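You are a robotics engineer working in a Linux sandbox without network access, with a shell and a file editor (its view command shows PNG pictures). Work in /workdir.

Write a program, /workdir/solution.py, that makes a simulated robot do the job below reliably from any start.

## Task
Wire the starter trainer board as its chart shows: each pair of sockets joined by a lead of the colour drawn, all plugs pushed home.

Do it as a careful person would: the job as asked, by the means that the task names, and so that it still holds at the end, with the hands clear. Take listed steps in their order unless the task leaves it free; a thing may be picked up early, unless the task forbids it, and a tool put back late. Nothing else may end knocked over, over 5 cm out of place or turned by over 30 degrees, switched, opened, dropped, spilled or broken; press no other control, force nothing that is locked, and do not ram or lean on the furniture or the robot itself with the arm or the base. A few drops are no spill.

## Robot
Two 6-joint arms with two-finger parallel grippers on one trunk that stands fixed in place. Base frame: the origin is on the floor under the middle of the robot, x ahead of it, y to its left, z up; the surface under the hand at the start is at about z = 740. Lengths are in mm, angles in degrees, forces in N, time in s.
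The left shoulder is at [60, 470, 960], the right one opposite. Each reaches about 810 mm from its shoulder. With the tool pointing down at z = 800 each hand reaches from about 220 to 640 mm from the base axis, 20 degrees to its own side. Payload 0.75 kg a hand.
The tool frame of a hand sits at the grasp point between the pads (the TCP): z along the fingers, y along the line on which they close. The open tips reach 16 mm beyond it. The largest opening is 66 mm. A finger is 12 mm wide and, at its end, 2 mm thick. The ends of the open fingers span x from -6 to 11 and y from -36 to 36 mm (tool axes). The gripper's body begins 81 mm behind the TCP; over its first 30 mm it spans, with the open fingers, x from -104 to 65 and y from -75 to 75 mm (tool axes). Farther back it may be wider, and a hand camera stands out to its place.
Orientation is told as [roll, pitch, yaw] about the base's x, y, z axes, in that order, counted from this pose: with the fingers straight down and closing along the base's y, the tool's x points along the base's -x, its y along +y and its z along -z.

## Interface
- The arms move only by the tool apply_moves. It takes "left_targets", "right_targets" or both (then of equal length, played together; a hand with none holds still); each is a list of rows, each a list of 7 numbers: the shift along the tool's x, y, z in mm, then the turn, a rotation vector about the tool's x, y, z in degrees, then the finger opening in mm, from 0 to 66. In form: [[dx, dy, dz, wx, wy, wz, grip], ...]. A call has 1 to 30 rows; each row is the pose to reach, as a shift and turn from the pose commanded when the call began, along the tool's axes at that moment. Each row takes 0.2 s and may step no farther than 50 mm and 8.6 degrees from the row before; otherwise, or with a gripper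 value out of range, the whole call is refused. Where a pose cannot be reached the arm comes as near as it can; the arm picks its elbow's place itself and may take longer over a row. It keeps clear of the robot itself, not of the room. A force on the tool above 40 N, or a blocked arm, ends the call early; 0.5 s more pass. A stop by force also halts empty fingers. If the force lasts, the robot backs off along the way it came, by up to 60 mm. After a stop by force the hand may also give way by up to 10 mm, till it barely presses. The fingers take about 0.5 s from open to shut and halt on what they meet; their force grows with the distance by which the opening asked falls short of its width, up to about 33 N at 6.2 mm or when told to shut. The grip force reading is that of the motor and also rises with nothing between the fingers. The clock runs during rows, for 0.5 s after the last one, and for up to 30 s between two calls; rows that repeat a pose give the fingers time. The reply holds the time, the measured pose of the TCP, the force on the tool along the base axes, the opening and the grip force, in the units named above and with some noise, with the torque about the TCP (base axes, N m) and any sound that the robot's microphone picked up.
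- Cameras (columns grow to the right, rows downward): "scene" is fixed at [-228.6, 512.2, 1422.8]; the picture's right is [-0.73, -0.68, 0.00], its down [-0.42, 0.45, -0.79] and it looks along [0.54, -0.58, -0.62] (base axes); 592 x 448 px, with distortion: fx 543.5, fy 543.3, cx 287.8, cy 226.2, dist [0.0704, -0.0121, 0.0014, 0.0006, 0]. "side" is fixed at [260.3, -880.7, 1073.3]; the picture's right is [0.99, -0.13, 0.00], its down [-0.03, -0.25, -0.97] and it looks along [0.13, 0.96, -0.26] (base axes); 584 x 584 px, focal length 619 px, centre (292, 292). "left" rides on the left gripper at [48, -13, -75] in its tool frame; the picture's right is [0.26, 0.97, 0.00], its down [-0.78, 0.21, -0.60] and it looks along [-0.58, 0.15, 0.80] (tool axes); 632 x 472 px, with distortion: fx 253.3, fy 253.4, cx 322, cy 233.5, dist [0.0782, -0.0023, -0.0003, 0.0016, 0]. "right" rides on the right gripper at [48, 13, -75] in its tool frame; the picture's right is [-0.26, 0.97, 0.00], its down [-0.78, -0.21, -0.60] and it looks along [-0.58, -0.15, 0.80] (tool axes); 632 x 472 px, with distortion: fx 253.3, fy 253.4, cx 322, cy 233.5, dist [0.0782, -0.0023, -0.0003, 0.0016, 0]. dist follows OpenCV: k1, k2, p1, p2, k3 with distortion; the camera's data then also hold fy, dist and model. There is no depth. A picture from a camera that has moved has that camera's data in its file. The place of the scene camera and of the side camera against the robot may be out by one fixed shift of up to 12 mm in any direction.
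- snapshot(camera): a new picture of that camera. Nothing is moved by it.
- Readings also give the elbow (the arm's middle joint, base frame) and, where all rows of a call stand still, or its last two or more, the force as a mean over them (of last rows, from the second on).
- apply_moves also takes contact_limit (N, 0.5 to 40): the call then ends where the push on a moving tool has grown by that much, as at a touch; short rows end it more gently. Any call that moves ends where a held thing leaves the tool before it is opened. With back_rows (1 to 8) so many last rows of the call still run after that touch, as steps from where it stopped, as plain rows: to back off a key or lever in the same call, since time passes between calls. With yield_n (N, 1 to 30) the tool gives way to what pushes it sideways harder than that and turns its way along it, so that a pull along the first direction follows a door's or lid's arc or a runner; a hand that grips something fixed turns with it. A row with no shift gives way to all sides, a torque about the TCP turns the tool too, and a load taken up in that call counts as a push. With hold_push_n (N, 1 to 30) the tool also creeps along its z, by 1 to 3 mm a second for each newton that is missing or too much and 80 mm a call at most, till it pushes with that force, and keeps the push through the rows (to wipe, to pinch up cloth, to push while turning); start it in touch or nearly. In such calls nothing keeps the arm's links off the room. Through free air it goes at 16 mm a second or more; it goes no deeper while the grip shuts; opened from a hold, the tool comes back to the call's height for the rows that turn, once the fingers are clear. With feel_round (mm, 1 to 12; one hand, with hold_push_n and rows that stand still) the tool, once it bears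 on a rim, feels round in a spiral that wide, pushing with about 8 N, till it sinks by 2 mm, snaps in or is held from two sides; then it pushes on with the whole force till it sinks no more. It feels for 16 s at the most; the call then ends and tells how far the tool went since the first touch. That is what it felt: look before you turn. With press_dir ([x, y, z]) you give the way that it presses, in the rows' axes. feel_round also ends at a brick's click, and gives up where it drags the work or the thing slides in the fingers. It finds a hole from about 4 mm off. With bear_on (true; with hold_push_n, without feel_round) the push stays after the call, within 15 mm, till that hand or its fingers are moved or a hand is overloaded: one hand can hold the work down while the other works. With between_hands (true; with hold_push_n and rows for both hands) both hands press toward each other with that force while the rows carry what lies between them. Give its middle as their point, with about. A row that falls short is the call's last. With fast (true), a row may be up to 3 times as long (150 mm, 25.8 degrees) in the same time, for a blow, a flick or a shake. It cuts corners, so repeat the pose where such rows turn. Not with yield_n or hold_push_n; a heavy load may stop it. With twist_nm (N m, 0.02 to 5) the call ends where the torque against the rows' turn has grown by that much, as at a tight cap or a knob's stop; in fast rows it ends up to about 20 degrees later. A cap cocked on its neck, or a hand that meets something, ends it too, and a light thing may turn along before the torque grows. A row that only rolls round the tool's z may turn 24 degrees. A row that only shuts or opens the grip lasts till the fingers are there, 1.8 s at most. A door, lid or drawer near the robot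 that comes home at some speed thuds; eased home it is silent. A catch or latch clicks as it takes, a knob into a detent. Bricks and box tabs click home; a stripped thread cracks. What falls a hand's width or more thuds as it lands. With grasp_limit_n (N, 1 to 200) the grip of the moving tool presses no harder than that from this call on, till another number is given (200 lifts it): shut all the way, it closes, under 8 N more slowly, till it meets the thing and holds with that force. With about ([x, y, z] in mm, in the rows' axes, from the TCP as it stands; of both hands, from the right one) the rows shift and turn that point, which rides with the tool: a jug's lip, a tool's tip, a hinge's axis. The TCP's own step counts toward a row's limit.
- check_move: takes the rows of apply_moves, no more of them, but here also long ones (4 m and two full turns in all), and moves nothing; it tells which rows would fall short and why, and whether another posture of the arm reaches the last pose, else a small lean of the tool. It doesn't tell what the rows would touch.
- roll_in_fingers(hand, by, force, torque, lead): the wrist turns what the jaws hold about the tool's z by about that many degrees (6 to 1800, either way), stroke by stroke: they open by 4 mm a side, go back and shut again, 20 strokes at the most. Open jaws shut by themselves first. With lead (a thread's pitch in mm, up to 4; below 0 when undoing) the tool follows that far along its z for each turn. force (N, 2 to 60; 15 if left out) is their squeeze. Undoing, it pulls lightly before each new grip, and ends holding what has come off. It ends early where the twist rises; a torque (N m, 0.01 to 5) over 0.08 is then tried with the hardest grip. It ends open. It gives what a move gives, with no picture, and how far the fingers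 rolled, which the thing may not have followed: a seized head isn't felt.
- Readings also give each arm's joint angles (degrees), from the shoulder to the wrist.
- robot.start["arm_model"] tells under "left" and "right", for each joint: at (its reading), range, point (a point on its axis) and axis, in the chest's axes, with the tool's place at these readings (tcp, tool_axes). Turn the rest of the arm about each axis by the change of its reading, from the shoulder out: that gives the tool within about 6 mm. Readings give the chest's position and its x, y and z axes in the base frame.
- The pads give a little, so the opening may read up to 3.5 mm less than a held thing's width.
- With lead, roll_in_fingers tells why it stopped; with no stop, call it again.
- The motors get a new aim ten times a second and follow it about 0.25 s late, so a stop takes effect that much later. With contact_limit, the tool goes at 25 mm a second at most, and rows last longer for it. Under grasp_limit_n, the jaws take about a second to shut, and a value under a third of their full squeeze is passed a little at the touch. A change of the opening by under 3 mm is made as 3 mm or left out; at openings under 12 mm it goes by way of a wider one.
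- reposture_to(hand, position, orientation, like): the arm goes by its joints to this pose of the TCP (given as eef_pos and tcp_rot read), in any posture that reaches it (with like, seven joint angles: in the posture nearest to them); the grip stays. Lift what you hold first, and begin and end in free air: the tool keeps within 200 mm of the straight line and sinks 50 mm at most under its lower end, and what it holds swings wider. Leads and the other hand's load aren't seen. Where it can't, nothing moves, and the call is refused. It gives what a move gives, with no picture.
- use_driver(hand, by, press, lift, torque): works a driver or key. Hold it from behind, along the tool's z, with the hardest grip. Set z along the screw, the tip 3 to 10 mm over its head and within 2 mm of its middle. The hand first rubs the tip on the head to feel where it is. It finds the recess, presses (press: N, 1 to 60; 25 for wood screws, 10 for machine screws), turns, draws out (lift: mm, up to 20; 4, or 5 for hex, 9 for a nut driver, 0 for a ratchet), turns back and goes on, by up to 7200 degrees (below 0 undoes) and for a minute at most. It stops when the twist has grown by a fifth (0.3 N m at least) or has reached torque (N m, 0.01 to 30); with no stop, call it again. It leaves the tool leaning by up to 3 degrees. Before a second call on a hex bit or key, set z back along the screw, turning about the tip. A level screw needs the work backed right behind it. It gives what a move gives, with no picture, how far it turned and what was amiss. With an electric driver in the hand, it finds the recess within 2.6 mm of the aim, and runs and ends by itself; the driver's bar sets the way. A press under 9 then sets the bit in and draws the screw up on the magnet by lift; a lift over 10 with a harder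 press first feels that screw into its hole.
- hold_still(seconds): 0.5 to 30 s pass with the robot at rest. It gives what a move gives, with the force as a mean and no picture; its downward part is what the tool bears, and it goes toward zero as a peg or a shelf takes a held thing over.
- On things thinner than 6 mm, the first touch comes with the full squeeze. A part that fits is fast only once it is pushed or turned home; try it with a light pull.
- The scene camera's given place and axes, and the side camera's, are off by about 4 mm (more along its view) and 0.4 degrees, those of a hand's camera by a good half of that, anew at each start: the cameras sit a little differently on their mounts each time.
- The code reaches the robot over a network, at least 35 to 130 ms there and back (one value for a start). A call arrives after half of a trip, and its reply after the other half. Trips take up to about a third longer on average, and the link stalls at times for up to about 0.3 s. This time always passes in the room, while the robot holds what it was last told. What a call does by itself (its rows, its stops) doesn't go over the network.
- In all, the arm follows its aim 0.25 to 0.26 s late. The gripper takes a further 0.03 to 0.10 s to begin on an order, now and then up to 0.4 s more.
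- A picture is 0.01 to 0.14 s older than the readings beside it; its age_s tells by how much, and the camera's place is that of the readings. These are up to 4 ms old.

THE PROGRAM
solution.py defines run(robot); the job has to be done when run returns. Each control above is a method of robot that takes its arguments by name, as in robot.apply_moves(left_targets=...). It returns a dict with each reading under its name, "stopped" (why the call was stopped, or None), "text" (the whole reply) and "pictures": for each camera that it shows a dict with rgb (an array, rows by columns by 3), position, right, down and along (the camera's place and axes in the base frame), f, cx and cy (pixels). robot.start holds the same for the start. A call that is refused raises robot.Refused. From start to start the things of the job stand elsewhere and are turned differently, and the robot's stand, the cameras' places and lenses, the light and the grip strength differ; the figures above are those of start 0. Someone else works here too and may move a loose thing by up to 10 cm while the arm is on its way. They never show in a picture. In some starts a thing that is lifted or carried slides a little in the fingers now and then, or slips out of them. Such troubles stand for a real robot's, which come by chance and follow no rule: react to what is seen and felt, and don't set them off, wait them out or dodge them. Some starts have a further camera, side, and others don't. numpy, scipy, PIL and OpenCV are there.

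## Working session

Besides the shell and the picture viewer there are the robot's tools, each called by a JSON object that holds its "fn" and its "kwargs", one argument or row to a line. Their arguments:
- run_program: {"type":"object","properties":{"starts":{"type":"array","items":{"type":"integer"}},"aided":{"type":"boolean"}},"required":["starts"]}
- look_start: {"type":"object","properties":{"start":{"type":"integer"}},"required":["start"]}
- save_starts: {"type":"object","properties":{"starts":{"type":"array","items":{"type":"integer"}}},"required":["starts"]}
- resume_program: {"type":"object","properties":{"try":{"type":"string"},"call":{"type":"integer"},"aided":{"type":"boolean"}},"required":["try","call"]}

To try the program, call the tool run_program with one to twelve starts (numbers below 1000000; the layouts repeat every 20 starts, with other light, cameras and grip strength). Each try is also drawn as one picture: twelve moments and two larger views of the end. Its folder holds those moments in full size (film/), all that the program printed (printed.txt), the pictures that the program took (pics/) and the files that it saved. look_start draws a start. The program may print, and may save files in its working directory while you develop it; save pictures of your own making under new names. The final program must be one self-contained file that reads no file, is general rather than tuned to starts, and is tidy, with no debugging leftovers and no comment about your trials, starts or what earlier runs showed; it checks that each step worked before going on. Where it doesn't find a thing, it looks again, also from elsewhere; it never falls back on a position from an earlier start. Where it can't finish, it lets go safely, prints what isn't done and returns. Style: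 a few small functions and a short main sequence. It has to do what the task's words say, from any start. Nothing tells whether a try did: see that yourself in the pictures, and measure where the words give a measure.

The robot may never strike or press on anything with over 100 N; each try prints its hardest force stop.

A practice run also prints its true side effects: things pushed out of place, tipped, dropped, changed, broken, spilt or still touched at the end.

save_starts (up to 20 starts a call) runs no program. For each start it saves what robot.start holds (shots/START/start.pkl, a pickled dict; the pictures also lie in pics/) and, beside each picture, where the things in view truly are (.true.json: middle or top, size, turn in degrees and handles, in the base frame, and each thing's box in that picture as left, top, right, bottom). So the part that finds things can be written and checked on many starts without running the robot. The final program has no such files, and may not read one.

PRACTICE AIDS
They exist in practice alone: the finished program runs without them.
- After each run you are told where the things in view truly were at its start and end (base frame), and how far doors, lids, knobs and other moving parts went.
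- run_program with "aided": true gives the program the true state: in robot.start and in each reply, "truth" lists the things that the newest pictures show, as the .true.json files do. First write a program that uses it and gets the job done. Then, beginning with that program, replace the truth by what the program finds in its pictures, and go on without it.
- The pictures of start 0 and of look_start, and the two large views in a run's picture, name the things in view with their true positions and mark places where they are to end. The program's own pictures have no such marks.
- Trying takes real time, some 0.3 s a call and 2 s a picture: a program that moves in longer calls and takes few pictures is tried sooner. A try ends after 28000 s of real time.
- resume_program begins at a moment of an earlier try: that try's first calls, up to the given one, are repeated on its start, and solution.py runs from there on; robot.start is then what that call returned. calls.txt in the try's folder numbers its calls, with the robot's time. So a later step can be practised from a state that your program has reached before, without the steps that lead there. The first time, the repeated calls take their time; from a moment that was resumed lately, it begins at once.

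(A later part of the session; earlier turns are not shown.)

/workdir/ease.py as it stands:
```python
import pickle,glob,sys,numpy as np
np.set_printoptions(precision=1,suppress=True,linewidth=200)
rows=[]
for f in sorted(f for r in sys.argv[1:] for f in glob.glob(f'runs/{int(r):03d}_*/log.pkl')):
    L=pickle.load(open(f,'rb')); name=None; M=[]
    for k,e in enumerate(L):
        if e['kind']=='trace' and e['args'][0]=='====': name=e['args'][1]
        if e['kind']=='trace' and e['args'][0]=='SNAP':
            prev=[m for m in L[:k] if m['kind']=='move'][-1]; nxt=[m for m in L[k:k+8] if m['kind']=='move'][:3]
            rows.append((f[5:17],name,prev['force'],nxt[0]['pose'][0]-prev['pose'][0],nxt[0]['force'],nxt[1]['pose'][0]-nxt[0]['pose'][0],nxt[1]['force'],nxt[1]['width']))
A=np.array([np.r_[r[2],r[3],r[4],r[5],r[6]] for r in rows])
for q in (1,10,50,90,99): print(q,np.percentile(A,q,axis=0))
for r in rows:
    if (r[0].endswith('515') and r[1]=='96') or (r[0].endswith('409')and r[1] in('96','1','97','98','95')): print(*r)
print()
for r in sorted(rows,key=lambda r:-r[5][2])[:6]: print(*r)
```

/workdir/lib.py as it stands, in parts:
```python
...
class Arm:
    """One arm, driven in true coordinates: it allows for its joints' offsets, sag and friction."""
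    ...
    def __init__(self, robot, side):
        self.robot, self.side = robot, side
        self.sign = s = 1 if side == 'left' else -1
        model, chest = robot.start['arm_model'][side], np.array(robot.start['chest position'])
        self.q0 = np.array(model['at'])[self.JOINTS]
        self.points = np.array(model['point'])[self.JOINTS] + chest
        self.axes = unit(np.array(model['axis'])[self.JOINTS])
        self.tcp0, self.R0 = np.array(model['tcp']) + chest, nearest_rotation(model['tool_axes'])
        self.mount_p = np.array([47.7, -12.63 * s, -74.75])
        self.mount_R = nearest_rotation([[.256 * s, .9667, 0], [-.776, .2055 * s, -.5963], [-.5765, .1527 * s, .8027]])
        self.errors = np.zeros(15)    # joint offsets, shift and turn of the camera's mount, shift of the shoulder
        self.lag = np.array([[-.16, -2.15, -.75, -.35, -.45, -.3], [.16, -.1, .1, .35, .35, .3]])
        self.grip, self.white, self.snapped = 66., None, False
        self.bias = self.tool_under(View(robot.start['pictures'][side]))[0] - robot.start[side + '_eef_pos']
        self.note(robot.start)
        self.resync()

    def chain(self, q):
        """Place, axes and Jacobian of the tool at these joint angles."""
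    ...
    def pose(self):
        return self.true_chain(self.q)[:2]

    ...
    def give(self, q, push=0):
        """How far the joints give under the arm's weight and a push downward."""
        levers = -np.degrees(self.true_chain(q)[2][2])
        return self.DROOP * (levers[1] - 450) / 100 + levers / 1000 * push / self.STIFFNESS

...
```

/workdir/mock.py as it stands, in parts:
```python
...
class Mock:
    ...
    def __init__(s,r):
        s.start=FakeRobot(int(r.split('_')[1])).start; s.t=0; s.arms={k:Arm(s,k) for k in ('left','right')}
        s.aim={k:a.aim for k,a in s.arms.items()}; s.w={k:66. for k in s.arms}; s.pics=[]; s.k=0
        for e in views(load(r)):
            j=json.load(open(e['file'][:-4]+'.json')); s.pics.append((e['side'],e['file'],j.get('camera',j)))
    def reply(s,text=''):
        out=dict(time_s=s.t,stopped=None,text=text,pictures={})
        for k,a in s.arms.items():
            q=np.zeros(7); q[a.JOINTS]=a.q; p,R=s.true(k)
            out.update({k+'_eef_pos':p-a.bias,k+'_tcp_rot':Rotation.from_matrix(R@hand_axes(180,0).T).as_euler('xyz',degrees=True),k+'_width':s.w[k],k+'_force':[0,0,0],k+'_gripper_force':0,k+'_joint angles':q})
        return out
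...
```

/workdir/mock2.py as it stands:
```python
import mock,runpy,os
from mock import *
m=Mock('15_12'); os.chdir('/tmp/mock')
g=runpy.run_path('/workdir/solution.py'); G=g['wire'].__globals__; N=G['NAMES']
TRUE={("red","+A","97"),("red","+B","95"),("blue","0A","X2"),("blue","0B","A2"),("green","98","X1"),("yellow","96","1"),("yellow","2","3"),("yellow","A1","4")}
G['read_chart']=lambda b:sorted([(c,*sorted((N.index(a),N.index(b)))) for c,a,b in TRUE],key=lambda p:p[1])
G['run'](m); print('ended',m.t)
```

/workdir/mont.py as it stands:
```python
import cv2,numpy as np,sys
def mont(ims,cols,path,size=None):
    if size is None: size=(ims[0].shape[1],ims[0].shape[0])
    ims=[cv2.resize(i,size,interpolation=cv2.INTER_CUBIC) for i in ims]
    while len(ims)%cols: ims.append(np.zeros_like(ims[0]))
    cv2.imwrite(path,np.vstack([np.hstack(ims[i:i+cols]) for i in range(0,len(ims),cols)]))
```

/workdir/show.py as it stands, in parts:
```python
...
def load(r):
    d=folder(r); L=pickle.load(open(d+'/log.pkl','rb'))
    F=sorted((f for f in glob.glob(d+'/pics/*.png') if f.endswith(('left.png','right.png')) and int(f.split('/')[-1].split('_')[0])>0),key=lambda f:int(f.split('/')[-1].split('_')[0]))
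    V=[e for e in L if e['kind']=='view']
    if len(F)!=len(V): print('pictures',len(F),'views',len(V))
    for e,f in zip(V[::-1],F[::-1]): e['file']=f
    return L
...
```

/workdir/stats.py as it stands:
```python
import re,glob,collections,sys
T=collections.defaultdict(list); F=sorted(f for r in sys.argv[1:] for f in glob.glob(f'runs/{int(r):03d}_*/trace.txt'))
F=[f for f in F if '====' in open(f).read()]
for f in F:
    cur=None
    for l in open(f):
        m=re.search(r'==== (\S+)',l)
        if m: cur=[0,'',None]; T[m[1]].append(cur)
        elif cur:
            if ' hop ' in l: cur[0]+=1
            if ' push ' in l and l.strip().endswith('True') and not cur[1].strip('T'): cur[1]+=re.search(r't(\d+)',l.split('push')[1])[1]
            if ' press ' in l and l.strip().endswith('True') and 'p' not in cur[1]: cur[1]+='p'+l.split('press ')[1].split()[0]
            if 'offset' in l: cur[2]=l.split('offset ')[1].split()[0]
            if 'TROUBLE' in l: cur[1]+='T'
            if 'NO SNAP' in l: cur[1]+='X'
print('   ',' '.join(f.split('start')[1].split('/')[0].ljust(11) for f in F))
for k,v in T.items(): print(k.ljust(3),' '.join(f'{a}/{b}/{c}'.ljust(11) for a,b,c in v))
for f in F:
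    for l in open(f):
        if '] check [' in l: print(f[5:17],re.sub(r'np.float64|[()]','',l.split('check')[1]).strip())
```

{"fn": "run_program", "kwargs": {
  "starts": [524,530,532,533,534,535]
}}

```text
start 524: the program ran to its end; ended at 781 s after 519 calls; force stops 0; side effects: none; picture: runs/030_start524/film.png
truly, at the start (base frame, mm): red patch lead middle [237.0, 323.0, 750.0]; red banana plug middle [219.0, 220.0, 769.0], turned 180.0 degrees; red banana plug middle [255.0, 220.0, 769.0], turned 180.0 degrees; red patch lead middle [309.0, 323.0, 750.0]; red banana plug middle [291.0, 220.0, 769.0], turned 180.0 degrees; red banana plug middle [327.0, 220.0, 769.0], turned 180.0 degrees; blue patch lead middle [381.0, 323.0, 750.0]; blue banana plug middle [363.0, 220.0, 769.0], turned 180.0 degrees; blue banana plug middle [399.0, 220.0, 769.0], turned 180.0 degrees; green patch lead middle [453.0, 323.0, 750.0]; green banana plug middle [435.0, 220.0, 769.0], turned 180.0 degrees; green banana plug middle [471.0, 220.0, 769.0], turned 180.0 degrees; yellow patch lead middle [237.0, -323.0, 750.0]; yellow banana plug middle [219.0, -220.0, 769.0], turned 0.0 degrees; yellow banana plug middle [255.0, -220.0, 769.0], turned 0.0 degrees; yellow patch lead middle [309.0, -323.0, 750.0]
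truly, at the end (base frame, mm): red patch lead middle [282.0, 111.0, 766.0]; red banana plug middle [374.0, 18.0, 785.0], turned -112.0 degrees; red banana plug middle [374.0, 148.0, 785.0], turned -125.0 degrees; red patch lead middle [287.0, 29.0, 776.0]; red banana plug middle [374.0, -38.0, 785.0], turned -79.0 degrees; red banana plug middle [374.0, 120.0, 785.0], turned -31.0 degrees; blue patch lead middle [352.0, 175.0, 813.0]; blue banana plug middle [270.0, 125.0, 785.0], turned 159.0 degrees; blue banana plug middle [374.0, 92.0, 785.0], turned -149.0 degrees; green patch lead middle [357.0, 114.0, 792.0]; green banana plug middle [270.0, 95.0, 785.0], turned 90.0 degrees; green banana plug middle [374.0, -10.0, 785.0], turned 162.0 degrees; yellow patch lead middle [271.0, -127.0, 766.0]; yellow banana plug middle [270.0, -15.0, 785.0], turned -18.0 degrees; yellow banana plug middle [374.0, -66.0, 785.0], turned -47.0 degrees; yellow patch lead middle [296.0, -207.0, 771.0]

start 530: the program ran to its end; ended at 921 s after 615 calls; force stops 0; side effects: none; picture: runs/030_start530/film.png
truly, at the start (base frame, mm): red patch lead middle [237.0, 323.0, 750.0]; red banana plug middle [219.0, 220.0, 769.0], turned 180.0 degrees; red banana plug middle [255.0, 220.0, 769.0], turned 180.0 degrees; red patch lead middle [309.0, 323.0, 750.0]; red banana plug middle [291.0, 220.0, 769.0], turned 180.0 degrees; red banana plug middle [327.0, 220.0, 769.0], turned 180.0 degrees; blue patch lead middle [381.0, 323.0, 750.0]; blue banana plug middle [363.0, 220.0, 769.0], turned 180.0 degrees; blue banana plug middle [399.0, 220.0, 769.0], turned 180.0 degrees; green patch lead middle [453.0, 323.0, 750.0]; green banana plug middle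 [435.0, 220.0, 769.0], turned 180.0 degrees; green banana plug middle [471.0, 220.0, 769.0], turned 180.0 degrees; yellow patch lead middle [237.0, -323.0, 750.0]; yellow banana plug middle [219.0, -220.0, 769.0], turned 0.0 degrees; yellow banana plug middle [255.0, -220.0, 769.0], turned 0.0 degrees; yellow patch lead middle [309.0, -323.0, 750.0]
truly, at the end (base frame, mm): red patch lead middle [281.0, 108.0, 766.0]; red banana plug middle [374.0, 18.0, 785.0], turned -102.0 degrees; red banana plug middle [374.0, 148.0, 785.0], turned -125.0 degrees; red patch lead middle [287.0, 28.0, 776.0]; red banana plug middle [374.0, -38.0, 785.0], turned -73.0 degrees; red banana plug middle [374.0, 120.0, 785.0], turned -33.0 degrees; blue patch lead middle [358.0, 186.0, 783.0]; blue banana plug middle [270.0, 125.0, 785.0], turned 158.0 degrees; blue banana plug middle [374.0, 92.0, 785.0], turned -151.0 degrees; green patch lead middle [372.0, 129.0, 779.0]; green banana plug middle [270.0, 95.0, 785.0], turned 121.0 degrees; green banana plug middle [374.0, -10.0, 785.0], turned 154.0 degrees; yellow patch lead middle [260.0, -117.0, 766.0]; yellow banana plug middle [270.0, -15.0, 785.0], turned -46.0 degrees; yellow banana plug middle [374.0, -66.0, 785.0], turned -47.0 degrees; yellow patch lead middle [293.0, -208.0, 770.0]

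start 532: the program ran to its end; ended at 796 s after 524 calls; force stops 0; side effects: none; picture: runs/030_start532/film.png
truly, at the start (base frame, mm): red patch lead middle [237.0, 323.0, 750.0]; red banana plug middle [219.0, 220.0, 769.0], turned -180.0 degrees; red banana plug middle [255.0, 220.0, 769.0], turned 180.0 degrees; red patch lead middle [309.0, 323.0, 750.0]; red banana plug middle [291.0, 220.0, 769.0], turned -180.0 degrees; red banana plug middle [327.0, 220.0, 769.0], turned 180.0 degrees; blue patch lead middle [381.0, 323.0, 750.0]; blue banana plug middle [363.0, 220.0, 769.0], turned -180.0 degrees; blue banana plug middle [399.0, 220.0, 769.0], turned 180.0 degrees; green patch lead middle [453.0, 323.0, 750.0]; green banana plug middle [435.0, 220.0, 769.0], turned -180.0 degrees; green banana plug middle [471.0, 220.0, 769.0], turned 180.0 degrees; yellow patch lead middle [237.0, -323.0, 750.0]; yellow banana plug middle [219.0, -220.0, 769.0], turned 0.0 degrees; yellow banana plug middle [255.0, -220.0, 769.0], turned 0.0 degrees; yellow patch lead middle [309.0, -323.0, 750.0]
truly, at the end (base frame, mm): red patch lead middle [282.0, 111.0, 766.0]; red banana plug middle [374.0, 18.0, 785.0], turned -113.0 degrees; red banana plug middle [374.0, 148.0, 785.0], turned -125.0 degrees; red patch lead middle [287.0, 30.0, 776.0]; red banana plug middle [374.0, -38.0, 785.0], turned -80.0 degrees; red banana plug middle [374.0, 120.0, 785.0], turned -30.0 degrees; blue patch lead middle [358.0, 185.0, 784.0]; blue banana plug middle [270.0, 125.0, 785.0], turned 157.0 degrees; blue banana plug middle [374.0, 92.0, 785.0], turned -149.0 degrees; green patch lead middle [369.0, 130.0, 780.0]; green banana plug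 middle [270.0, 95.0, 785.0], turned 124.0 degrees; green banana plug middle [374.0, -10.0, 785.0], turned 153.0 degrees; yellow patch lead middle [260.0, -117.0, 766.0]; yellow banana plug middle [270.0, -15.0, 785.0], turned -46.0 degrees; yellow banana plug middle [374.0, -66.0, 785.0], turned -47.0 degrees; yellow patch lead middle [298.0, -206.0, 770.0]

start 533: the program ran to its end; ended at 801 s after 532 calls; force stops 0; side effects: none; picture: runs/030_start533/film.png
truly, at the start (base frame, mm): red patch lead middle [237.0, 323.0, 750.0]; red banana plug middle [219.0, 220.0, 769.0], turned 180.0 degrees; red banana plug middle [255.0, 220.0, 769.0], turned 180.0 degrees; red patch lead middle [309.0, 323.0, 750.0]; red banana plug middle [291.0, 220.0, 769.0], turned 180.0 degrees; red banana plug middle [327.0, 220.0, 769.0], turned 180.0 degrees; blue patch lead middle [381.0, 323.0, 750.0]; blue banana plug middle [363.0, 220.0, 769.0], turned 180.0 degrees; blue banana plug middle [399.0, 220.0, 769.0], turned 180.0 degrees; green patch lead middle [453.0, 323.0, 750.0]; green banana plug middle [435.0, 220.0, 769.0], turned 180.0 degrees; green banana plug middle [471.0, 220.0, 769.0], turned 180.0 degrees; yellow patch lead middle [237.0, -323.0, 750.0]; yellow banana plug middle [219.0, -220.0, 769.0], turned 0.0 degrees; yellow banana plug middle [255.0, -220.0, 769.0], turned 0.0 degrees; yellow patch lead middle [309.0, -323.0, 750.0]
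truly, at the end (base frame, mm): red patch lead middle [281.0, 109.0, 765.0]; red banana plug middle [374.0, 18.0, 785.0], turned -108.0 degrees; red banana plug middle [374.0, 148.0, 785.0], turned -124.0 degrees; red patch lead middle [286.0, 29.0, 775.0]; red banana plug middle [374.0, -38.0, 785.0], turned -80.0 degrees; red banana plug middle [374.0, 120.0, 785.0], turned -34.0 degrees; blue patch lead middle [358.0, 185.0, 784.0]; blue banana plug middle [270.0, 125.0, 785.0], turned 157.0 degrees; blue banana plug middle [374.0, 92.0, 785.0], turned -152.0 degrees; green patch lead middle [369.0, 131.0, 781.0]; green banana plug middle [270.0, 95.0, 785.0], turned 126.0 degrees; green banana plug middle [374.0, -10.0, 785.0], turned 157.0 degrees; yellow patch lead middle [270.0, -126.0, 765.0]; yellow banana plug middle [270.0, -15.0, 785.0], turned -23.0 degrees; yellow banana plug middle [374.0, -66.0, 785.0], turned -45.0 degrees; yellow patch lead middle [295.0, -207.0, 770.0]

start 534: the program ran to its end; ended at 756 s after 509 calls; force stops 0; side effects: none; picture: runs/030_start534/film.png
truly, at the start (base frame, mm): red patch lead middle [237.0, 323.0, 750.0]; red banana plug middle [219.0, 220.0, 769.0], turned 180.0 degrees; red banana plug middle [255.0, 220.0, 769.0], turned 180.0 degrees; red patch lead middle [309.0, 323.0, 750.0]; red banana plug middle [291.0, 220.0, 769.0], turned 180.0 degrees; red banana plug middle [327.0, 220.0, 769.0], turned 180.0 degrees; blue patch lead middle [381.0, 323.0, 750.0]; blue banana plug middle [363.0, 220.0, 769.0], turned 180.0 degrees; blue banana plug middle [399.0, 220.0, 769.0], turned 180.0 degrees; green patch lead middle [453.0, 323.0, 750.0]; green banana plug middle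 [435.0, 220.0, 769.0], turned 180.0 degrees; green banana plug middle [471.0, 220.0, 769.0], turned 180.0 degrees; yellow patch lead middle [237.0, -323.0, 750.0]; yellow banana plug middle [219.0, -220.0, 769.0], turned 0.0 degrees; yellow banana plug middle [255.0, -220.0, 769.0], turned 0.0 degrees; yellow patch lead middle [309.0, -323.0, 750.0]
truly, at the end (base frame, mm): red patch lead middle [289.0, 116.0, 766.0]; red banana plug middle [374.0, 18.0, 785.0], turned -103.0 degrees; red banana plug middle [374.0, 148.0, 785.0], turned -151.0 degrees; red patch lead middle [287.0, 28.0, 775.0]; red banana plug middle [374.0, -38.0, 785.0], turned -72.0 degrees; red banana plug middle [374.0, 120.0, 785.0], turned -32.0 degrees; blue patch lead middle [359.0, 181.0, 788.0]; blue banana plug middle [270.0, 125.0, 785.0], turned 157.0 degrees; blue banana plug middle [374.0, 92.0, 785.0], turned -152.0 degrees; green patch lead middle [369.0, 130.0, 785.0]; green banana plug middle [270.0, 95.0, 785.0], turned 122.0 degrees; green banana plug middle [374.0, -10.0, 785.0], turned 150.0 degrees; yellow patch lead middle [271.0, -127.0, 766.0]; yellow banana plug middle [270.0, -15.0, 785.0], turned -17.0 degrees; yellow banana plug middle [374.0, -66.0, 785.0], turned -46.0 degrees; yellow patch lead middle [297.0, -207.0, 770.0]

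start 535: the program ran to its end; ended at 781 s after 499 calls; force stops 0; side effects: none; picture: runs/030_start535/film.png
truly, at the start (base frame, mm): red patch lead middle [237.0, 323.0, 750.0]; red banana plug middle [219.0, 220.0, 769.0], turned -180.0 degrees; red banana plug middle [255.0, 220.0, 769.0], turned 180.0 degrees; red patch lead middle [309.0, 323.0, 750.0]; red banana plug middle [291.0, 220.0, 769.0], turned -180.0 degrees; red banana plug middle [327.0, 220.0, 769.0], turned 180.0 degrees; blue patch lead middle [381.0, 323.0, 750.0]; blue banana plug middle [363.0, 220.0, 769.0], turned -180.0 degrees; blue banana plug middle [399.0, 220.0, 769.0], turned 180.0 degrees; green patch lead middle [453.0, 323.0, 750.0]; green banana plug middle [435.0, 220.0, 769.0], turned -180.0 degrees; green banana plug middle [471.0, 220.0, 769.0], turned 180.0 degrees; yellow patch lead middle [237.0, -323.0, 750.0]; yellow banana plug middle [219.0, -220.0, 769.0], turned 0.0 degrees; yellow banana plug middle [255.0, -220.0, 769.0], turned 0.0 degrees; yellow patch lead middle [309.0, -323.0, 750.0]
truly, at the end (base frame, mm): red patch lead middle [280.0, 107.0, 766.0]; red banana plug middle [374.0, 18.0, 786.0], turned -105.0 degrees; red banana plug middle [374.0, 148.0, 785.0], turned -120.0 degrees; red patch lead middle [289.0, 28.0, 776.0]; red banana plug middle [374.0, -38.0, 785.0], turned -74.0 degrees; red banana plug middle [374.0, 120.0, 785.0], turned -30.0 degrees; blue patch lead middle [358.0, 187.0, 782.0]; blue banana plug middle [270.0, 125.0, 785.0], turned 155.0 degrees; blue banana plug middle [374.0, 92.0, 785.0], turned -147.0 degrees; green patch lead middle [368.0, 130.0, 778.0]; green banana plug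 middle [270.0, 95.0, 785.0], turned 121.0 degrees; green banana plug middle [374.0, -10.0, 785.0], turned 157.0 degrees; yellow patch lead middle [262.0, -119.0, 765.0]; yellow banana plug middle [270.0, -15.0, 785.0], turned -42.0 degrees; yellow banana plug middle [374.0, -66.0, 785.0], turned -47.0 degrees; yellow patch lead middle [297.0, -205.0, 769.0]
```

```bash
cd /workdir; cat runs/030_*/printed.txt | cut -c1-150; python stats.py 30; python catch.py 30 | head -14; python ease.py 30 | head -5; grep -n "==== 97" -A22 runs/030_start535/trace.txt | cut -c1-160; sed -i 's/s.t=0; s.arms={k:Arm(s,k)/s.t=0; s.arms={}; s.reposture_to=lambda **k:s.start; s.arms={k:Arm(s,k)/; s/^        s.aim={k:a.aim/        del s.reposture_to; s.aim={k:a.aim/' mock.py; python mock2.py | tail -2
```

```text
    524         530         532         533         534         535        
1   1/18/-60    2/20/-60    1/16/-60    1/18/-60    1/16/-60    1/12/-60   
96  1/16/-45    1/20/-45    1/16/-45    1/18/-45    1/18/-45    1/20/-45   
4   1/18/45     3/23/45     3/20/45     2/18/45     1/18/45     1/18/45    
A1  2/20/-45    1/23/-45    1/18/-45    1/18/-45    1/18/-45    1/18/-45   
0B  1/23/60     1/20/90     1/20/90     1/20/60     1/16/60     1/18/60    
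A2  1/18/90     2/26/120    1/20/90     1/20/90     1/18/90     1/16/90    
3   1/18/45     4/20/45     1/18/45     1/18/45     1/16/45     1/16/45    
2   1/16/-45    1/18/-45    1/16/-45    1/16/-45    1/16/-45    1/16/-45   
97  1/18/-60    1/18/-60    1/18/-60    1/20/-60    1/18/-90    1/18/-45   
+A  1/16/-90    1/18/-90    1/16/-90    1/18/-90    1/16/-90    1/16/-90   
95  1/18/-45    2/16/-45    1/18/-45    1/20/-45    1/16/-45    1/18/-45   
+B  1/18/-120   1/20/-120   1/16/-120   1/18/-120   1/23/-120   1/20/-120  
X2  1/18/45     1/18/45     1/20/45     1/18/45     1/20/45     1/18/45    
0A  1/16/-45    1/16/-45    1/16/-45    1/20/-45    2/16/-45    1/16/-45   
X1  1/18/45     1/18/45     1/18/45     1/18/45     1/18/45     1/18/45    
98  1/18/45     1/20/45     1/23/45     1/23/45     1/18/45     1/20/45    
030_start524 [0.73, 0.62, 0.69, 0.66, 0.57, 0.76, 0.69, 0.76, 0.65, 0.5, 0.64, 0.69, 0.66, 0.62, 0.7, 0.61]
030_start530 [0.74, 0.58, 0.66, 0.62, 0.52, 0.61, 0.72, 0.76, 0.66, 0.68, 0.68, 0.69, 0.69, 0.57, 0.75, 0.62]
030_start532 [0.74, 0.58, 0.66, 0.67, 0.57, 0.73, 0.72, 0.76, 0.66, 0.62, 0.65, 0.69, 0.72, 0.58, 0.74, 0.66]
030_start533 [0.79, 0.6, 0.72, 0.66, 0.49, 0.74, 0.72, 0.78, 0.58, 0.75, 0.68, 0.73, 0.72, 0.59, 0.74, 0.66]
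030_start534 [0.76, 0.67, 0.71, 0.62, 0.57, 0.68, 0.72, 0.77, 0.66, 0.68, 0.66, 0.73, 0.72, 0.57, 0.74, 0.62]
030_start535 [0.73, 0.62, 0.54, 0.63, 0.54, 0.68, 0.73, 0.77, 0.68, 0.7, 0.67, 0.72, 0.7, 0.58, 0.75, 0.65]
96 depth after shove, depth opened, rise, Fz
0 [-11.8 -12.2   9.1 -21.7]
1 [-10.9 -11.6  20.9  -9.2]
10 [-8.7 -8.4 24.2 -7.7]
50 [-4.8 -4.8 28.  -6.9]
90 [-1.4 -1.6 31.2 -6. ]
99 [-0.2 -0.4 32.2 -5.5]
least rise
030_start535 97 -45 -6.9 -7.8 9.1 -21.7
030_start533 95 -45 -9.1 -8.2 21.5 -6.4
030_start532 0B 90 -10.2 -10.2 21.9 -6.7
030_start535 0B 60 -5.7 -5.5 22.0 -5.9
030_start534 0B 60 -0.6 -0.4 22.3 -5.5
030_start524 95 -45 -5.0 -5.3 23.2 -6.7
1 [ -8.1 -19.1   5.9  -0.5  -0.2  -1.   -7.2 -10.8  -5.8  -3.4  -2.7  -0.9  -4.8  -9.8  -1.1]
10 [ -5.7 -14.2   8.6  -0.2  -0.1  -0.2  -4.   -6.3  -2.2  -2.7  -1.3  -0.5  -2.2  -4.7  -0.4]
50 [ 7.  -9.1 14.9 -0.   0.   0.   1.1  0.1  1.6 -0.1  0.1 -0.1  1.1  0.3  1. ]
90 [13.4 13.6 21.4  0.1  0.2  0.2  5.8  6.1  5.3  2.2  1.6  0.5  4.8  4.1  2.7]
99 [15.  17.7 26.   0.3  0.5  0.3  7.5 12.9  8.1  3.4  2.4  1.1  7.8  8.8  5. ]
193:[247 391s] ==== 97 left red
194-[251 398s] locate [220.69 218.87 792.04] [-0.05 -0.    1.  ] foot [ 2.52 -0.66  0.07] boot 90 score 0.69
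195-[252 398s] offset -45
196-[254 403s] locate [220.69 219.31 791.97] [ 0.01 -0.    1.  ] foot [ 0.93 -0.2  -0.02] boot 93 score 0.59
197-[257 406s] settle 2 [-0.62  0.06 -0.81]
198-[258 408s] closed 10.5 [-0.03 -0.51 -0.88]
199-[259 410s] pulled 0 [-0.7  22.8  30.21] [5.8, -7.1, -5.7]
200-[262 417s] held 10.5 [ 0.38  0.05 -0.77] tip [11.47  0.11 43.87] [-0.55  0.11  0.38] score 0.48
201-[262 417s] ring [-0.28  0.08  0.  ]
202-[264 419s] settle 1 [ 0.1  -0.32  0.75]
203-[266 422s] hop 0 ring 0 pushed [-1.31  1.65 -8.47]
204-[267 423s] push t12 [ -0.33   0.93 -12.43] [5.3, -8.9, 17.7] 29.1 False
205-[268 425s] push t16 [ -0.33   0.81 -15.55] [-0.1, 2.1, 14.1] 28.5 False
206-[269 428s] push t18 [ -1.02   1.45 -18.23] [-2.1, 2.9, 15.4] 29.4 True
207-[270 431s] push t20 [ -1.8    2.03 -22.21] [-3.5, 4.0, 19.0] 28.8 True
208-[270 431s] SNAP
209-[273 435s] rose 9.118747627479365 [5.1, -7.3, -21.7]
210-[276 438s] rose 23.24915156103009 [-0.9, 2.0, -6.2]
211-[277 440s] ==== +A left red
212-[279 442s] locate [254.07 215.53 792.04] [-0.06 -0.04  1.  ] foot [ 0.36 -2.42  0.12] boot 90 score 0.67
213-[280 442s] offset -90
214-[282 446s] locate [254.89 215.46 791.87] [-0.05 -0.1   0.99] foot [ 0.94 -0.73  0.07] boot -114 score 0.61
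215-[283 448s] settle 0 [0.48 0.7  0.1 ]
Not done: no plug is seen in socket 98.
ended 580.499999999997
```

{"fn": "save_starts", "kwargs": {
  "starts": [524,535]
}}

```text
shots/524: start.pkl, pics/000_scene.true.json, pics/000_right.true.json, pics/000_left.true.json, pics/000_side.true.json
shots/535: start.pkl, pics/000_scene.true.json, pics/000_right.true.json, pics/000_left.true.json, pics/000_side.true.json
```

```bash
cd /workdir && python catch.py 15 16 17 18 19 20 21 22 2>&1 | head -14; python - <<'E'
from show import *
L=load('30_535')
for e in L:
    if e['kind']=='move' and 266<=e['n']<=277:
        R=e['pose'][1]; print(e['n'],e['tag'],len(e['aims']),e['pose'][0],'F',e['force'],'w',e['width'],'z',R[:,2],'aim-q',e['aims'][-1]-e['q'])
E
```

```text
870 depth after shove, depth opened, rise, Fz
0 [-13.3 -13.1  14.3  -8.9]
1 [-11.7 -11.7  18.2  -8.4]
10 [-7.4 -7.2 24.  -7.8]
50 [-3.6 -3.4 28.6 -6.8]
90 [-1.2 -1.1 35.6 -5.9]
99 [ 0.3  0.5 41.5 -5. ]
least rise
017_start114 0B 60 -3.8 -4.4 14.3 -5.0
017_start114 1 -45 -10.7 -9.7 16.4 -6.4
022_start316 98 60 -10.4 -11.4 17.1 -6.2
017_start119 0B 60 -5.5 -4.9 17.2 -5.6
017_start111 0B 90 -11.7 -11.8 17.3 -5.3
017_start107 1 -45 -9.9 -9.2 17.6 -7.0
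266 sinks 2 [373.1   17.23 814.86] F [2.1, -2.8, 8.6] w 10.5 z [ 0.17 -0.15 -0.97] aim-q [-0.11  0.1   0.8   0.17  0.08  0.03]
267 sinks 3 [373.71  16.92 810.91] F [5.3, -8.9, 17.7] w 10.5 z [ 0.18 -0.16 -0.97] aim-q [-0.01  0.95  1.13 -0.2   0.27  0.23]
268 shove 10 [373.72  16.8  807.79] F [-0.1, 2.1, 14.1] w 10.5 z [ 0.19 -0.15 -0.97] aim-q [ 0.06  1.62  0.46  0.3   0.82 -0.15]
269 shove 10 [373.02  17.44 805.12] F [-2.1, 2.9, 15.4] w 10.5 z [ 0.19 -0.16 -0.97] aim-q [0.03 2.2  0.1  0.38 1.27 0.29]
270 shove 10 [372.25  18.02 801.13] F [-3.5, 4.0, 19.0] w 10.5 z [ 0.18 -0.15 -0.97] aim-q [0.06 2.26 0.46 0.11 0.88 0.32]
271 let_go 2 [372.22  18.   801.15] F [6.3, -9.0, 4.1] w 10.5 z [ 0.18 -0.15 -0.97] aim-q [-0.08 -0.79  0.13  0.08  0.18 -0.13]
272 let_go 2 [374.6   20.95 800.18] F [6.3, -8.5, 2.7] w 20.3 z [ 0.18 -0.15 -0.97] aim-q [ 0.22 -0.79 -0.06  0.37  0.2  -0.13]
273 rise 5 [372.19  25.11 809.3 ] F [5.1, -7.3, -21.7] w 20.8 z [ 0.17 -0.12 -0.98] aim-q [ 0.03 -4.27 -0.87  0.01  0.8  -0.21]
274 let_go 2 [371.    25.21 811.42] F [2.1, -2.9, 3.4] w 20.5 z [ 0.17 -0.13 -0.98] aim-q [-0.17 -0.43 -0.08  0.05  0.03  0.01]
275 let_go 2 [370.89  25.51 810.92] F [2.6, -1.5, 4.2] w 25.5 z [ 0.17 -0.13 -0.98] aim-q [-0.16 -0.43 -0.2   0.05  0.14  0.01]
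276 rise 5 [370.16  26.48 834.17] F [-0.9, 2.0, -6.2] w 25.5 z [ 0.16 -0.12 -0.98] aim-q [-0.06 -2.92 -0.55  0.13  0.26 -0.21]
277 rise 4 [368.94  28.45 878.98] F [-2.1, 2.2, -5.7] w 25.5 z [ 0.15 -0.11 -0.98] aim-q [-0.   -2.72 -0.73 -0.01 -0.05 -0.01]
```

```bash
cd /workdir && cat > harness.py <<'E'
"""python harness.py RUN CALL 'body' -> solution.py that resumes with the arm's state from the log"""
import sys,pickle,numpy as np,glob
from show import load
import lib
r,n,body=sys.argv[1],int(sys.argv[2]),sys.argv[3]
L=load(r); m=[e for e in L if e['kind']=='move' and e['n']<=n][-1]; side=m['side']
v=[e for e in L if e['kind']=='view' and e['n']<=n and e['side']==side][-1]
class R:
    start=pickle.load(open(f"shots/{r.split('_')[1]}/start.pkl",'rb'))
    def reposture_to(s,**k): return s.start
a=lib.Arm(R(),side)
ls=[]
for e in L:
    if e['kind']=='move' and e['n']<=n and e['side']==side and e['tag']=='fly':
        a.errors=v['errors']; d=e['aims'][-1]-e['q']-a.give(e['q']); ls.append(d)
ls=np.array(ls[-25:]); lag=np.array([np.percentile(ls,12,axis=0),np.percentile(ls,88,axis=0)])
if int(r.split('_')[0])>=30: lag[0,1]=-2.3
else: lag[0,1]=-1.6
print(lag)
st={k:R.start[k] for k in ('arm_model','chest position')}
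open('solution.py','w').write(open('lib.py').read()+f'''
np.set_printoptions(precision=1,suppress=True)
def run(robot):
    class Fake:
        start=dict(robot.start,**{st!r})
        Refused=robot.Refused
        def reposture_to(s,**k): return robot.start
    Fake.start['pictures']={{'{side}':dict(rgb=0,position=[0,0,0],right=[1,0,0],down=[0,1,0],along=[0,0,1],f=1,cx=0,cy=0)}}
    tu,note,rs=Arm.tool_under,Arm.note,Arm.resync
    Arm.tool_under=lambda s,v:(np.array(robot.start['{side}_eef_pos'])+{a.bias.tolist()},0)
    arm=Arm(Fake(),'{side}'); Arm.tool_under=tu
    arm.robot,arm.errors,arm.lag,arm.grip=robot,np.array({v['errors'].tolist()}),np.array({lag.tolist()}),0
    arm.q_aim=np.array({m['aims'][-1].tolist()}); arm.aim=arm.chain(arm.q_aim)[:2]
    play=Arm.play
    def spy(s,*a,**k):
        play(s,*a,**k); print(s.pose[0],s.reply[s.side+'_force'],s.width,'pop' in s.reply['text'])
    Arm.play=spy
    print(arm.pose[0]); p,R=arm.pose
    {body}
''')
E
python harness.py 30_535 270 'arm.move((p,R),push=4); arm.set_grip(20); arm.move((p+UP*30,R),speed=10); arm.rise(CARRY_Z)'
```

```text
Traceback (most recent call last):
  File "/workdir/harness.py", line 11, in <module>
    a=lib.Arm(R(),side)
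  File "/workdir/lib.py", line 175, in __init__
    self.resync()
    ~~~~~~~~~~~^^
  File "/workdir/lib.py", line 327, in resync
    with suppress(self.robot.Refused):
                  ^^^^^^^^^^^^^^^^^^
AttributeError: 'R' object has no attribute 'Refused'
```

{"fn": "resume_program", "kwargs": {
  "try": "030_start535",
  "call": 270
}}

```text
start 535: the program crashed; ended at 431 s after 0 calls; force stops 0; side effects: tr red a is still touched; tr red lead is still touched; picture: runs/032_start535/film.png
truly, at the start (base frame, mm): red patch lead middle [237.0, 323.0, 750.0]; red banana plug middle [219.0, 220.0, 769.0], turned -180.0 degrees; red banana plug middle [255.0, 220.0, 769.0], turned 180.0 degrees; red patch lead middle [309.0, 323.0, 750.0]; red banana plug middle [291.0, 220.0, 769.0], turned -180.0 degrees; red banana plug middle [327.0, 220.0, 769.0], turned 180.0 degrees; blue patch lead middle [381.0, 323.0, 750.0]; blue banana plug middle [363.0, 220.0, 769.0], turned -180.0 degrees; blue banana plug middle [399.0, 220.0, 769.0], turned 180.0 degrees; green patch lead middle [453.0, 323.0, 750.0]; green banana plug middle [435.0, 220.0, 769.0], turned -180.0 degrees; green banana plug middle [471.0, 220.0, 769.0], turned 180.0 degrees; yellow patch lead middle [237.0, -323.0, 750.0]; yellow banana plug middle [219.0, -220.0, 769.0], turned 0.0 degrees; yellow banana plug middle [255.0, -220.0, 769.0], turned 0.0 degrees; yellow patch lead middle [309.0, -323.0, 750.0]
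truly, at the end (base frame, mm): red patch lead middle [240.0, 74.0, 766.0]; red banana plug middle [374.0, 18.0, 785.0], turned -95.0 degrees; red banana plug middle [254.0, 219.0, 770.0], turned -21.0 degrees; red patch lead middle [309.0, 323.0, 750.0]; red banana plug middle [291.0, 220.0, 769.0], turned -180.0 degrees; red banana plug middle [327.0, 220.0, 769.0], turned 180.0 degrees; blue patch lead middle [381.0, 323.0, 750.0]; blue banana plug middle [363.0, 220.0, 769.0], turned -180.0 degrees; blue banana plug middle [399.0, 220.0, 769.0], turned 180.0 degrees; green patch lead middle [453.0, 323.0, 750.0]; green banana plug middle [435.0, 220.0, 769.0], turned -180.0 degrees; green banana plug middle [471.0, 220.0, 769.0], turned 180.0 degrees; yellow patch lead middle [262.0, -119.0, 765.0]; yellow banana plug middle [270.0, -15.0, 785.0], turned -42.0 degrees; yellow banana plug middle [374.0, -66.0, 785.0], turned -47.0 degrees; yellow patch lead middle [297.0, -205.0, 770.0]
Traceback (most recent call last):
  File "solution.py", line 999, in run
    _run(SPY)
    ~~~~^^^^^
  File "solution.py", line 936, in run
    bench = Bench(robot)
  File "solution.py", line 604, in __init__
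    self.arms = [Arm(robot, 'right'), Arm(robot, 'left')]
                 ~~~^^^^^^^^^^^^^^^^
  File "solution.py", line 173, in __init__
    self.bias = self.tool_under(View(robot.start['pictures'][side]))[0] - robot.start[side + '_eef_pos']
                                     ~~~~~~~~~~~~~~~~~~~~~~~^^^^^^
KeyError: 'right'
```

```bash
cd /workdir && sed -i "s/^    def reposture_to(s,\*\*k): return s.start/    Refused=KeyError\n&/" harness.py && python harness.py 30_535 270 'arm.move((p,R),push=4); arm.set_grip(20); arm.move((p+UP*30,R),speed=10); arm.rise(CARRY_Z)' && tail -3 solution.py
```

```text
[[-0.34 -2.3  -0.85 -0.27 -0.27 -0.45]
 [ 0.3  -0.23  0.32  0.17  0.2   0.35]]
    Arm.play=spy
    print(arm.pose[0]); p,R=arm.pose
    arm.move((p,R),push=4); arm.set_grip(20); arm.move((p+UP*30,R),speed=10); arm.rise(CARRY_Z)
```

{"fn": "resume_program", "kwargs": {
  "try": "030_start535",
  "call": 270
}}

```text
start 535: the program ran to its end; ended at 437 s after 4 calls; force stops 0; side effects: none; picture: runs/033_start535/film.png
truly, at the start (base frame, mm): red patch lead middle [237.0, 323.0, 750.0]; red banana plug middle [219.0, 220.0, 769.0], turned -180.0 degrees; red banana plug middle [255.0, 220.0, 769.0], turned 180.0 degrees; red patch lead middle [309.0, 323.0, 750.0]; red banana plug middle [291.0, 220.0, 769.0], turned -180.0 degrees; red banana plug middle [327.0, 220.0, 769.0], turned 180.0 degrees; blue patch lead middle [381.0, 323.0, 750.0]; blue banana plug middle [363.0, 220.0, 769.0], turned -180.0 degrees; blue banana plug middle [399.0, 220.0, 769.0], turned 180.0 degrees; green patch lead middle [453.0, 323.0, 750.0]; green banana plug middle [435.0, 220.0, 769.0], turned -180.0 degrees; green banana plug middle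 [471.0, 220.0, 769.0], turned 180.0 degrees; yellow patch lead middle [237.0, -323.0, 750.0]; yellow banana plug middle [219.0, -220.0, 769.0], turned 0.0 degrees; yellow banana plug middle [255.0, -220.0, 769.0], turned 0.0 degrees; yellow patch lead middle [309.0, -323.0, 750.0]
truly, at the end (base frame, mm): red patch lead middle [240.0, 75.0, 766.0]; red banana plug middle [374.0, 18.0, 785.0], turned -94.0 degrees; red banana plug middle [254.0, 219.0, 770.0], turned -22.0 degrees; red patch lead middle [309.0, 323.0, 750.0]; red banana plug middle [291.0, 220.0, 769.0], turned -180.0 degrees; red banana plug middle [327.0, 220.0, 769.0], turned 180.0 degrees; blue patch lead middle [381.0, 323.0, 750.0]; blue banana plug middle [363.0, 220.0, 769.0], turned -180.0 degrees; blue banana plug middle [399.0, 220.0, 769.0], turned 180.0 degrees; green patch lead middle [453.0, 323.0, 750.0]; green banana plug middle [435.0, 220.0, 769.0], turned -180.0 degrees; green banana plug middle [471.0, 220.0, 769.0], turned 180.0 degrees; yellow patch lead middle [262.0, -119.0, 765.0]; yellow banana plug middle [270.0, -15.0, 785.0], turned -42.0 degrees; yellow banana plug middle [374.0, -66.0, 785.0], turned -47.0 degrees; yellow patch lead middle [297.0, -205.0, 770.0]
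[372.1  18.1 801.1]
[372.   18.  801.1] [3.2, -4.4, 0.4] 10.5 False
[374.4  20.8 800.9] [5.0, -1.7, 1.4] 20.3 False
[369.1  16.7 830. ] [1.7, -0.1, -5.6] 20.5 False
[368.4  19.6 883.3] [-1.4, 1.3, -6.2] 20.5 False
```

```bash
cd /workdir && python harness.py 30_535 270 'arm.move((p,R),push=8); arm.set_grip(20); arm.rise(p[2]+30); arm.rise(CARRY_Z)' >/dev/null && echo ok
```

```text
ok
```

{"fn": "resume_program", "kwargs": {
  "try": "030_start535",
  "call": 270
}}

```text
start 535: the program ran to its end; ended at 436 s after 4 calls; force stops 0; side effects: none; picture: runs/034_start535/film.png
truly, at the start (base frame, mm): red patch lead middle [237.0, 323.0, 750.0]; red banana plug middle [219.0, 220.0, 769.0], turned -180.0 degrees; red banana plug middle [255.0, 220.0, 769.0], turned 180.0 degrees; red patch lead middle [309.0, 323.0, 750.0]; red banana plug middle [291.0, 220.0, 769.0], turned -180.0 degrees; red banana plug middle [327.0, 220.0, 769.0], turned 180.0 degrees; blue patch lead middle [381.0, 323.0, 750.0]; blue banana plug middle [363.0, 220.0, 769.0], turned -180.0 degrees; blue banana plug middle [399.0, 220.0, 769.0], turned 180.0 degrees; green patch lead middle [453.0, 323.0, 750.0]; green banana plug middle [435.0, 220.0, 769.0], turned -180.0 degrees; green banana plug middle [471.0, 220.0, 769.0], turned 180.0 degrees; yellow patch lead middle [237.0, -323.0, 750.0]; yellow banana plug middle [219.0, -220.0, 769.0], turned 0.0 degrees; yellow banana plug middle [255.0, -220.0, 769.0], turned 0.0 degrees; yellow patch lead middle [309.0, -323.0, 750.0]
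truly, at the end (base frame, mm): red patch lead middle [241.0, 75.0, 766.0]; red banana plug middle [374.0, 18.0, 785.0], turned -98.0 degrees; red banana plug middle [254.0, 219.0, 770.0], turned -22.0 degrees; red patch lead middle [309.0, 323.0, 750.0]; red banana plug middle [291.0, 220.0, 769.0], turned -180.0 degrees; red banana plug middle [327.0, 220.0, 769.0], turned 180.0 degrees; blue patch lead middle [381.0, 323.0, 750.0]; blue banana plug middle [363.0, 220.0, 769.0], turned -180.0 degrees; blue banana plug middle [399.0, 220.0, 769.0], turned 180.0 degrees; green patch lead middle [453.0, 323.0, 750.0]; green banana plug middle [435.0, 220.0, 769.0], turned -180.0 degrees; green banana plug middle [471.0, 220.0, 769.0], turned 180.0 degrees; yellow patch lead middle [262.0, -119.0, 765.0]; yellow banana plug middle [270.0, -15.0, 785.0], turned -42.0 degrees; yellow banana plug middle [374.0, -66.0, 785.0], turned -47.0 degrees; yellow patch lead middle [297.0, -205.0, 770.0]
[372.1  18.1 801.1]
[372.1  18.1 801.1] [5.5, -8.2, 5.1] 10.5 False
[374.1  21.3 799.1] [10.9, -9.6, 5.5] 20.3 False
[374.   21.5 829.7] [0.4, 2.1, -5.8] 20.5 False
[373.1  24.  882.8] [-1.5, 1.3, -6.2] 20.5 False
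```

```bash
cd /workdir && ls -d runs/*409* && python ease.py 20 | sed -n 6,11p | cut -c1-170; python - <<'E'
import pickle,glob,numpy as np
rows=[]
for f in sorted(f for r in range(17,25) for f in glob.glob(f'runs/{r:03d}_*/log.pkl')):
    L=pickle.load(open(f,'rb'))
    for k,e in enumerate(L):
        if e['kind']=='trace' and e['args'][0]=='====': name=e['args'][1]
        if e['kind']=='trace' and e['args'][0]=='SNAP':
            prev=[m for m in L[:k] if m['kind']=='move'][-1]; nxt=[m for m in L[k:k+8] if m['kind']=='move'][:3]
            rows.append((f[5:17],name,round(nxt[0]['pose'][0][2]-prev['pose'][0][2],1),nxt[0]['force'][2],round(nxt[1]['pose'][0][2]-nxt[0]['pose'][0][2],1),prev['force'][2]))
A=np.array([r[2:] for r in rows]); print(len(A))
for t in (-4,-5,-6,-7,-8,-9): print(t,(A[:,1]<t).mean().round(3))
for t in (.3,.4,.5,.6): print(t,(A[:,0]>t).mean().round(3))
for r in sorted(rows,key=lambda r:-r[2])[:22]: print(*r)
E
```

```text
runs/020_start409
runs/027_start409
020_start409 1 [-4.1, -5.9, 16.2] [ 0.2 -0.1  0.1] [-0.4, 0.5, -0.4] [ 0.2 -0.1 -0. ] [-0.3, 0.2, -0.1] 20.4
020_start409 96 [-3.9, -3.6, 20.4] [-0.  -0.1  0.3] [-0.5, 0.6, -1.3] [-0.  -0.   0.2] [-2.0, -2.5, -1.9] 20.7
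020_start409 97 [-3.9, 6.1, 24.7] [-0.1 -0.1  0.1] [-6.0, 8.1, -3.9] [3.5 2.  0.9] [-1.1, 2.8, 2.4] 20.1
020_start409 95 [-5.7, 9.7, 18.8] [0.  0.  1.1] [-9.0, 15.7, -5.9] [ 0.   0.7 -0.3] [-7.1, 11.7, -0.5] 20.7
020_start409 98 [10.4, -13.7, 13.8] [-0.1 -0.2  0. ] [-3.3, 3.9, -0.9] [-2.4 -1.9 -0. ] [-5.8, 5.4, -0.5] 20.4

1077
-4 0.232
-5 0.154
-6 0.088
-7 0.045
-8 0.019
-9 0.01
0.3 0.041
0.4 0.024
0.5 0.009
0.6 0.004
020_start409 95 1.1 -5.9 -0.3 18.8
021_start316 0B 1.1 0.2 -0.1 21.3
017_start107 96 0.8 1.9 0.4 22.6
024_start515 96 0.7 -7.4 0.9 21.3
017_start107 0B 0.6 -1.5 -0.5 19.3
020_start407 A1 0.6 0.2 -0.1 21.7
023_start507 96 0.6 -4.6 0.0 17.6
023_start507 A1 0.6 -1.9 -0.6 22.3
023_start507 0B 0.6 0.1 -0.3 17.7
024_start523 95 0.6 -0.8 0.0 20.6
017_start107 A1 0.5 2.3 0.2 19.7
017_start107 A2 0.5 2.2 -0.0 21.9
018_start203 97 0.5 -2.8 0.1 18.6
018_start203 95 0.5 -3.0 -1.3 19.5
020_start403 95 0.5 -1.6 -0.2 19.0
020_start407 1 0.5 -2.3 -0.0 18.4
020_start407 96 0.5 1.9 0.0 20.6
020_start407 A2 0.5 -0.2 -0.0 21.8
021_start307 96 0.5 1.9 2.2 24.9
021_start307 0B 0.5 6.0 -0.8 16.8
022_start307 96 0.5 -0.5 0.4 23.2
022_start307 A1 0.5 -0.4 0.4 20.1
```

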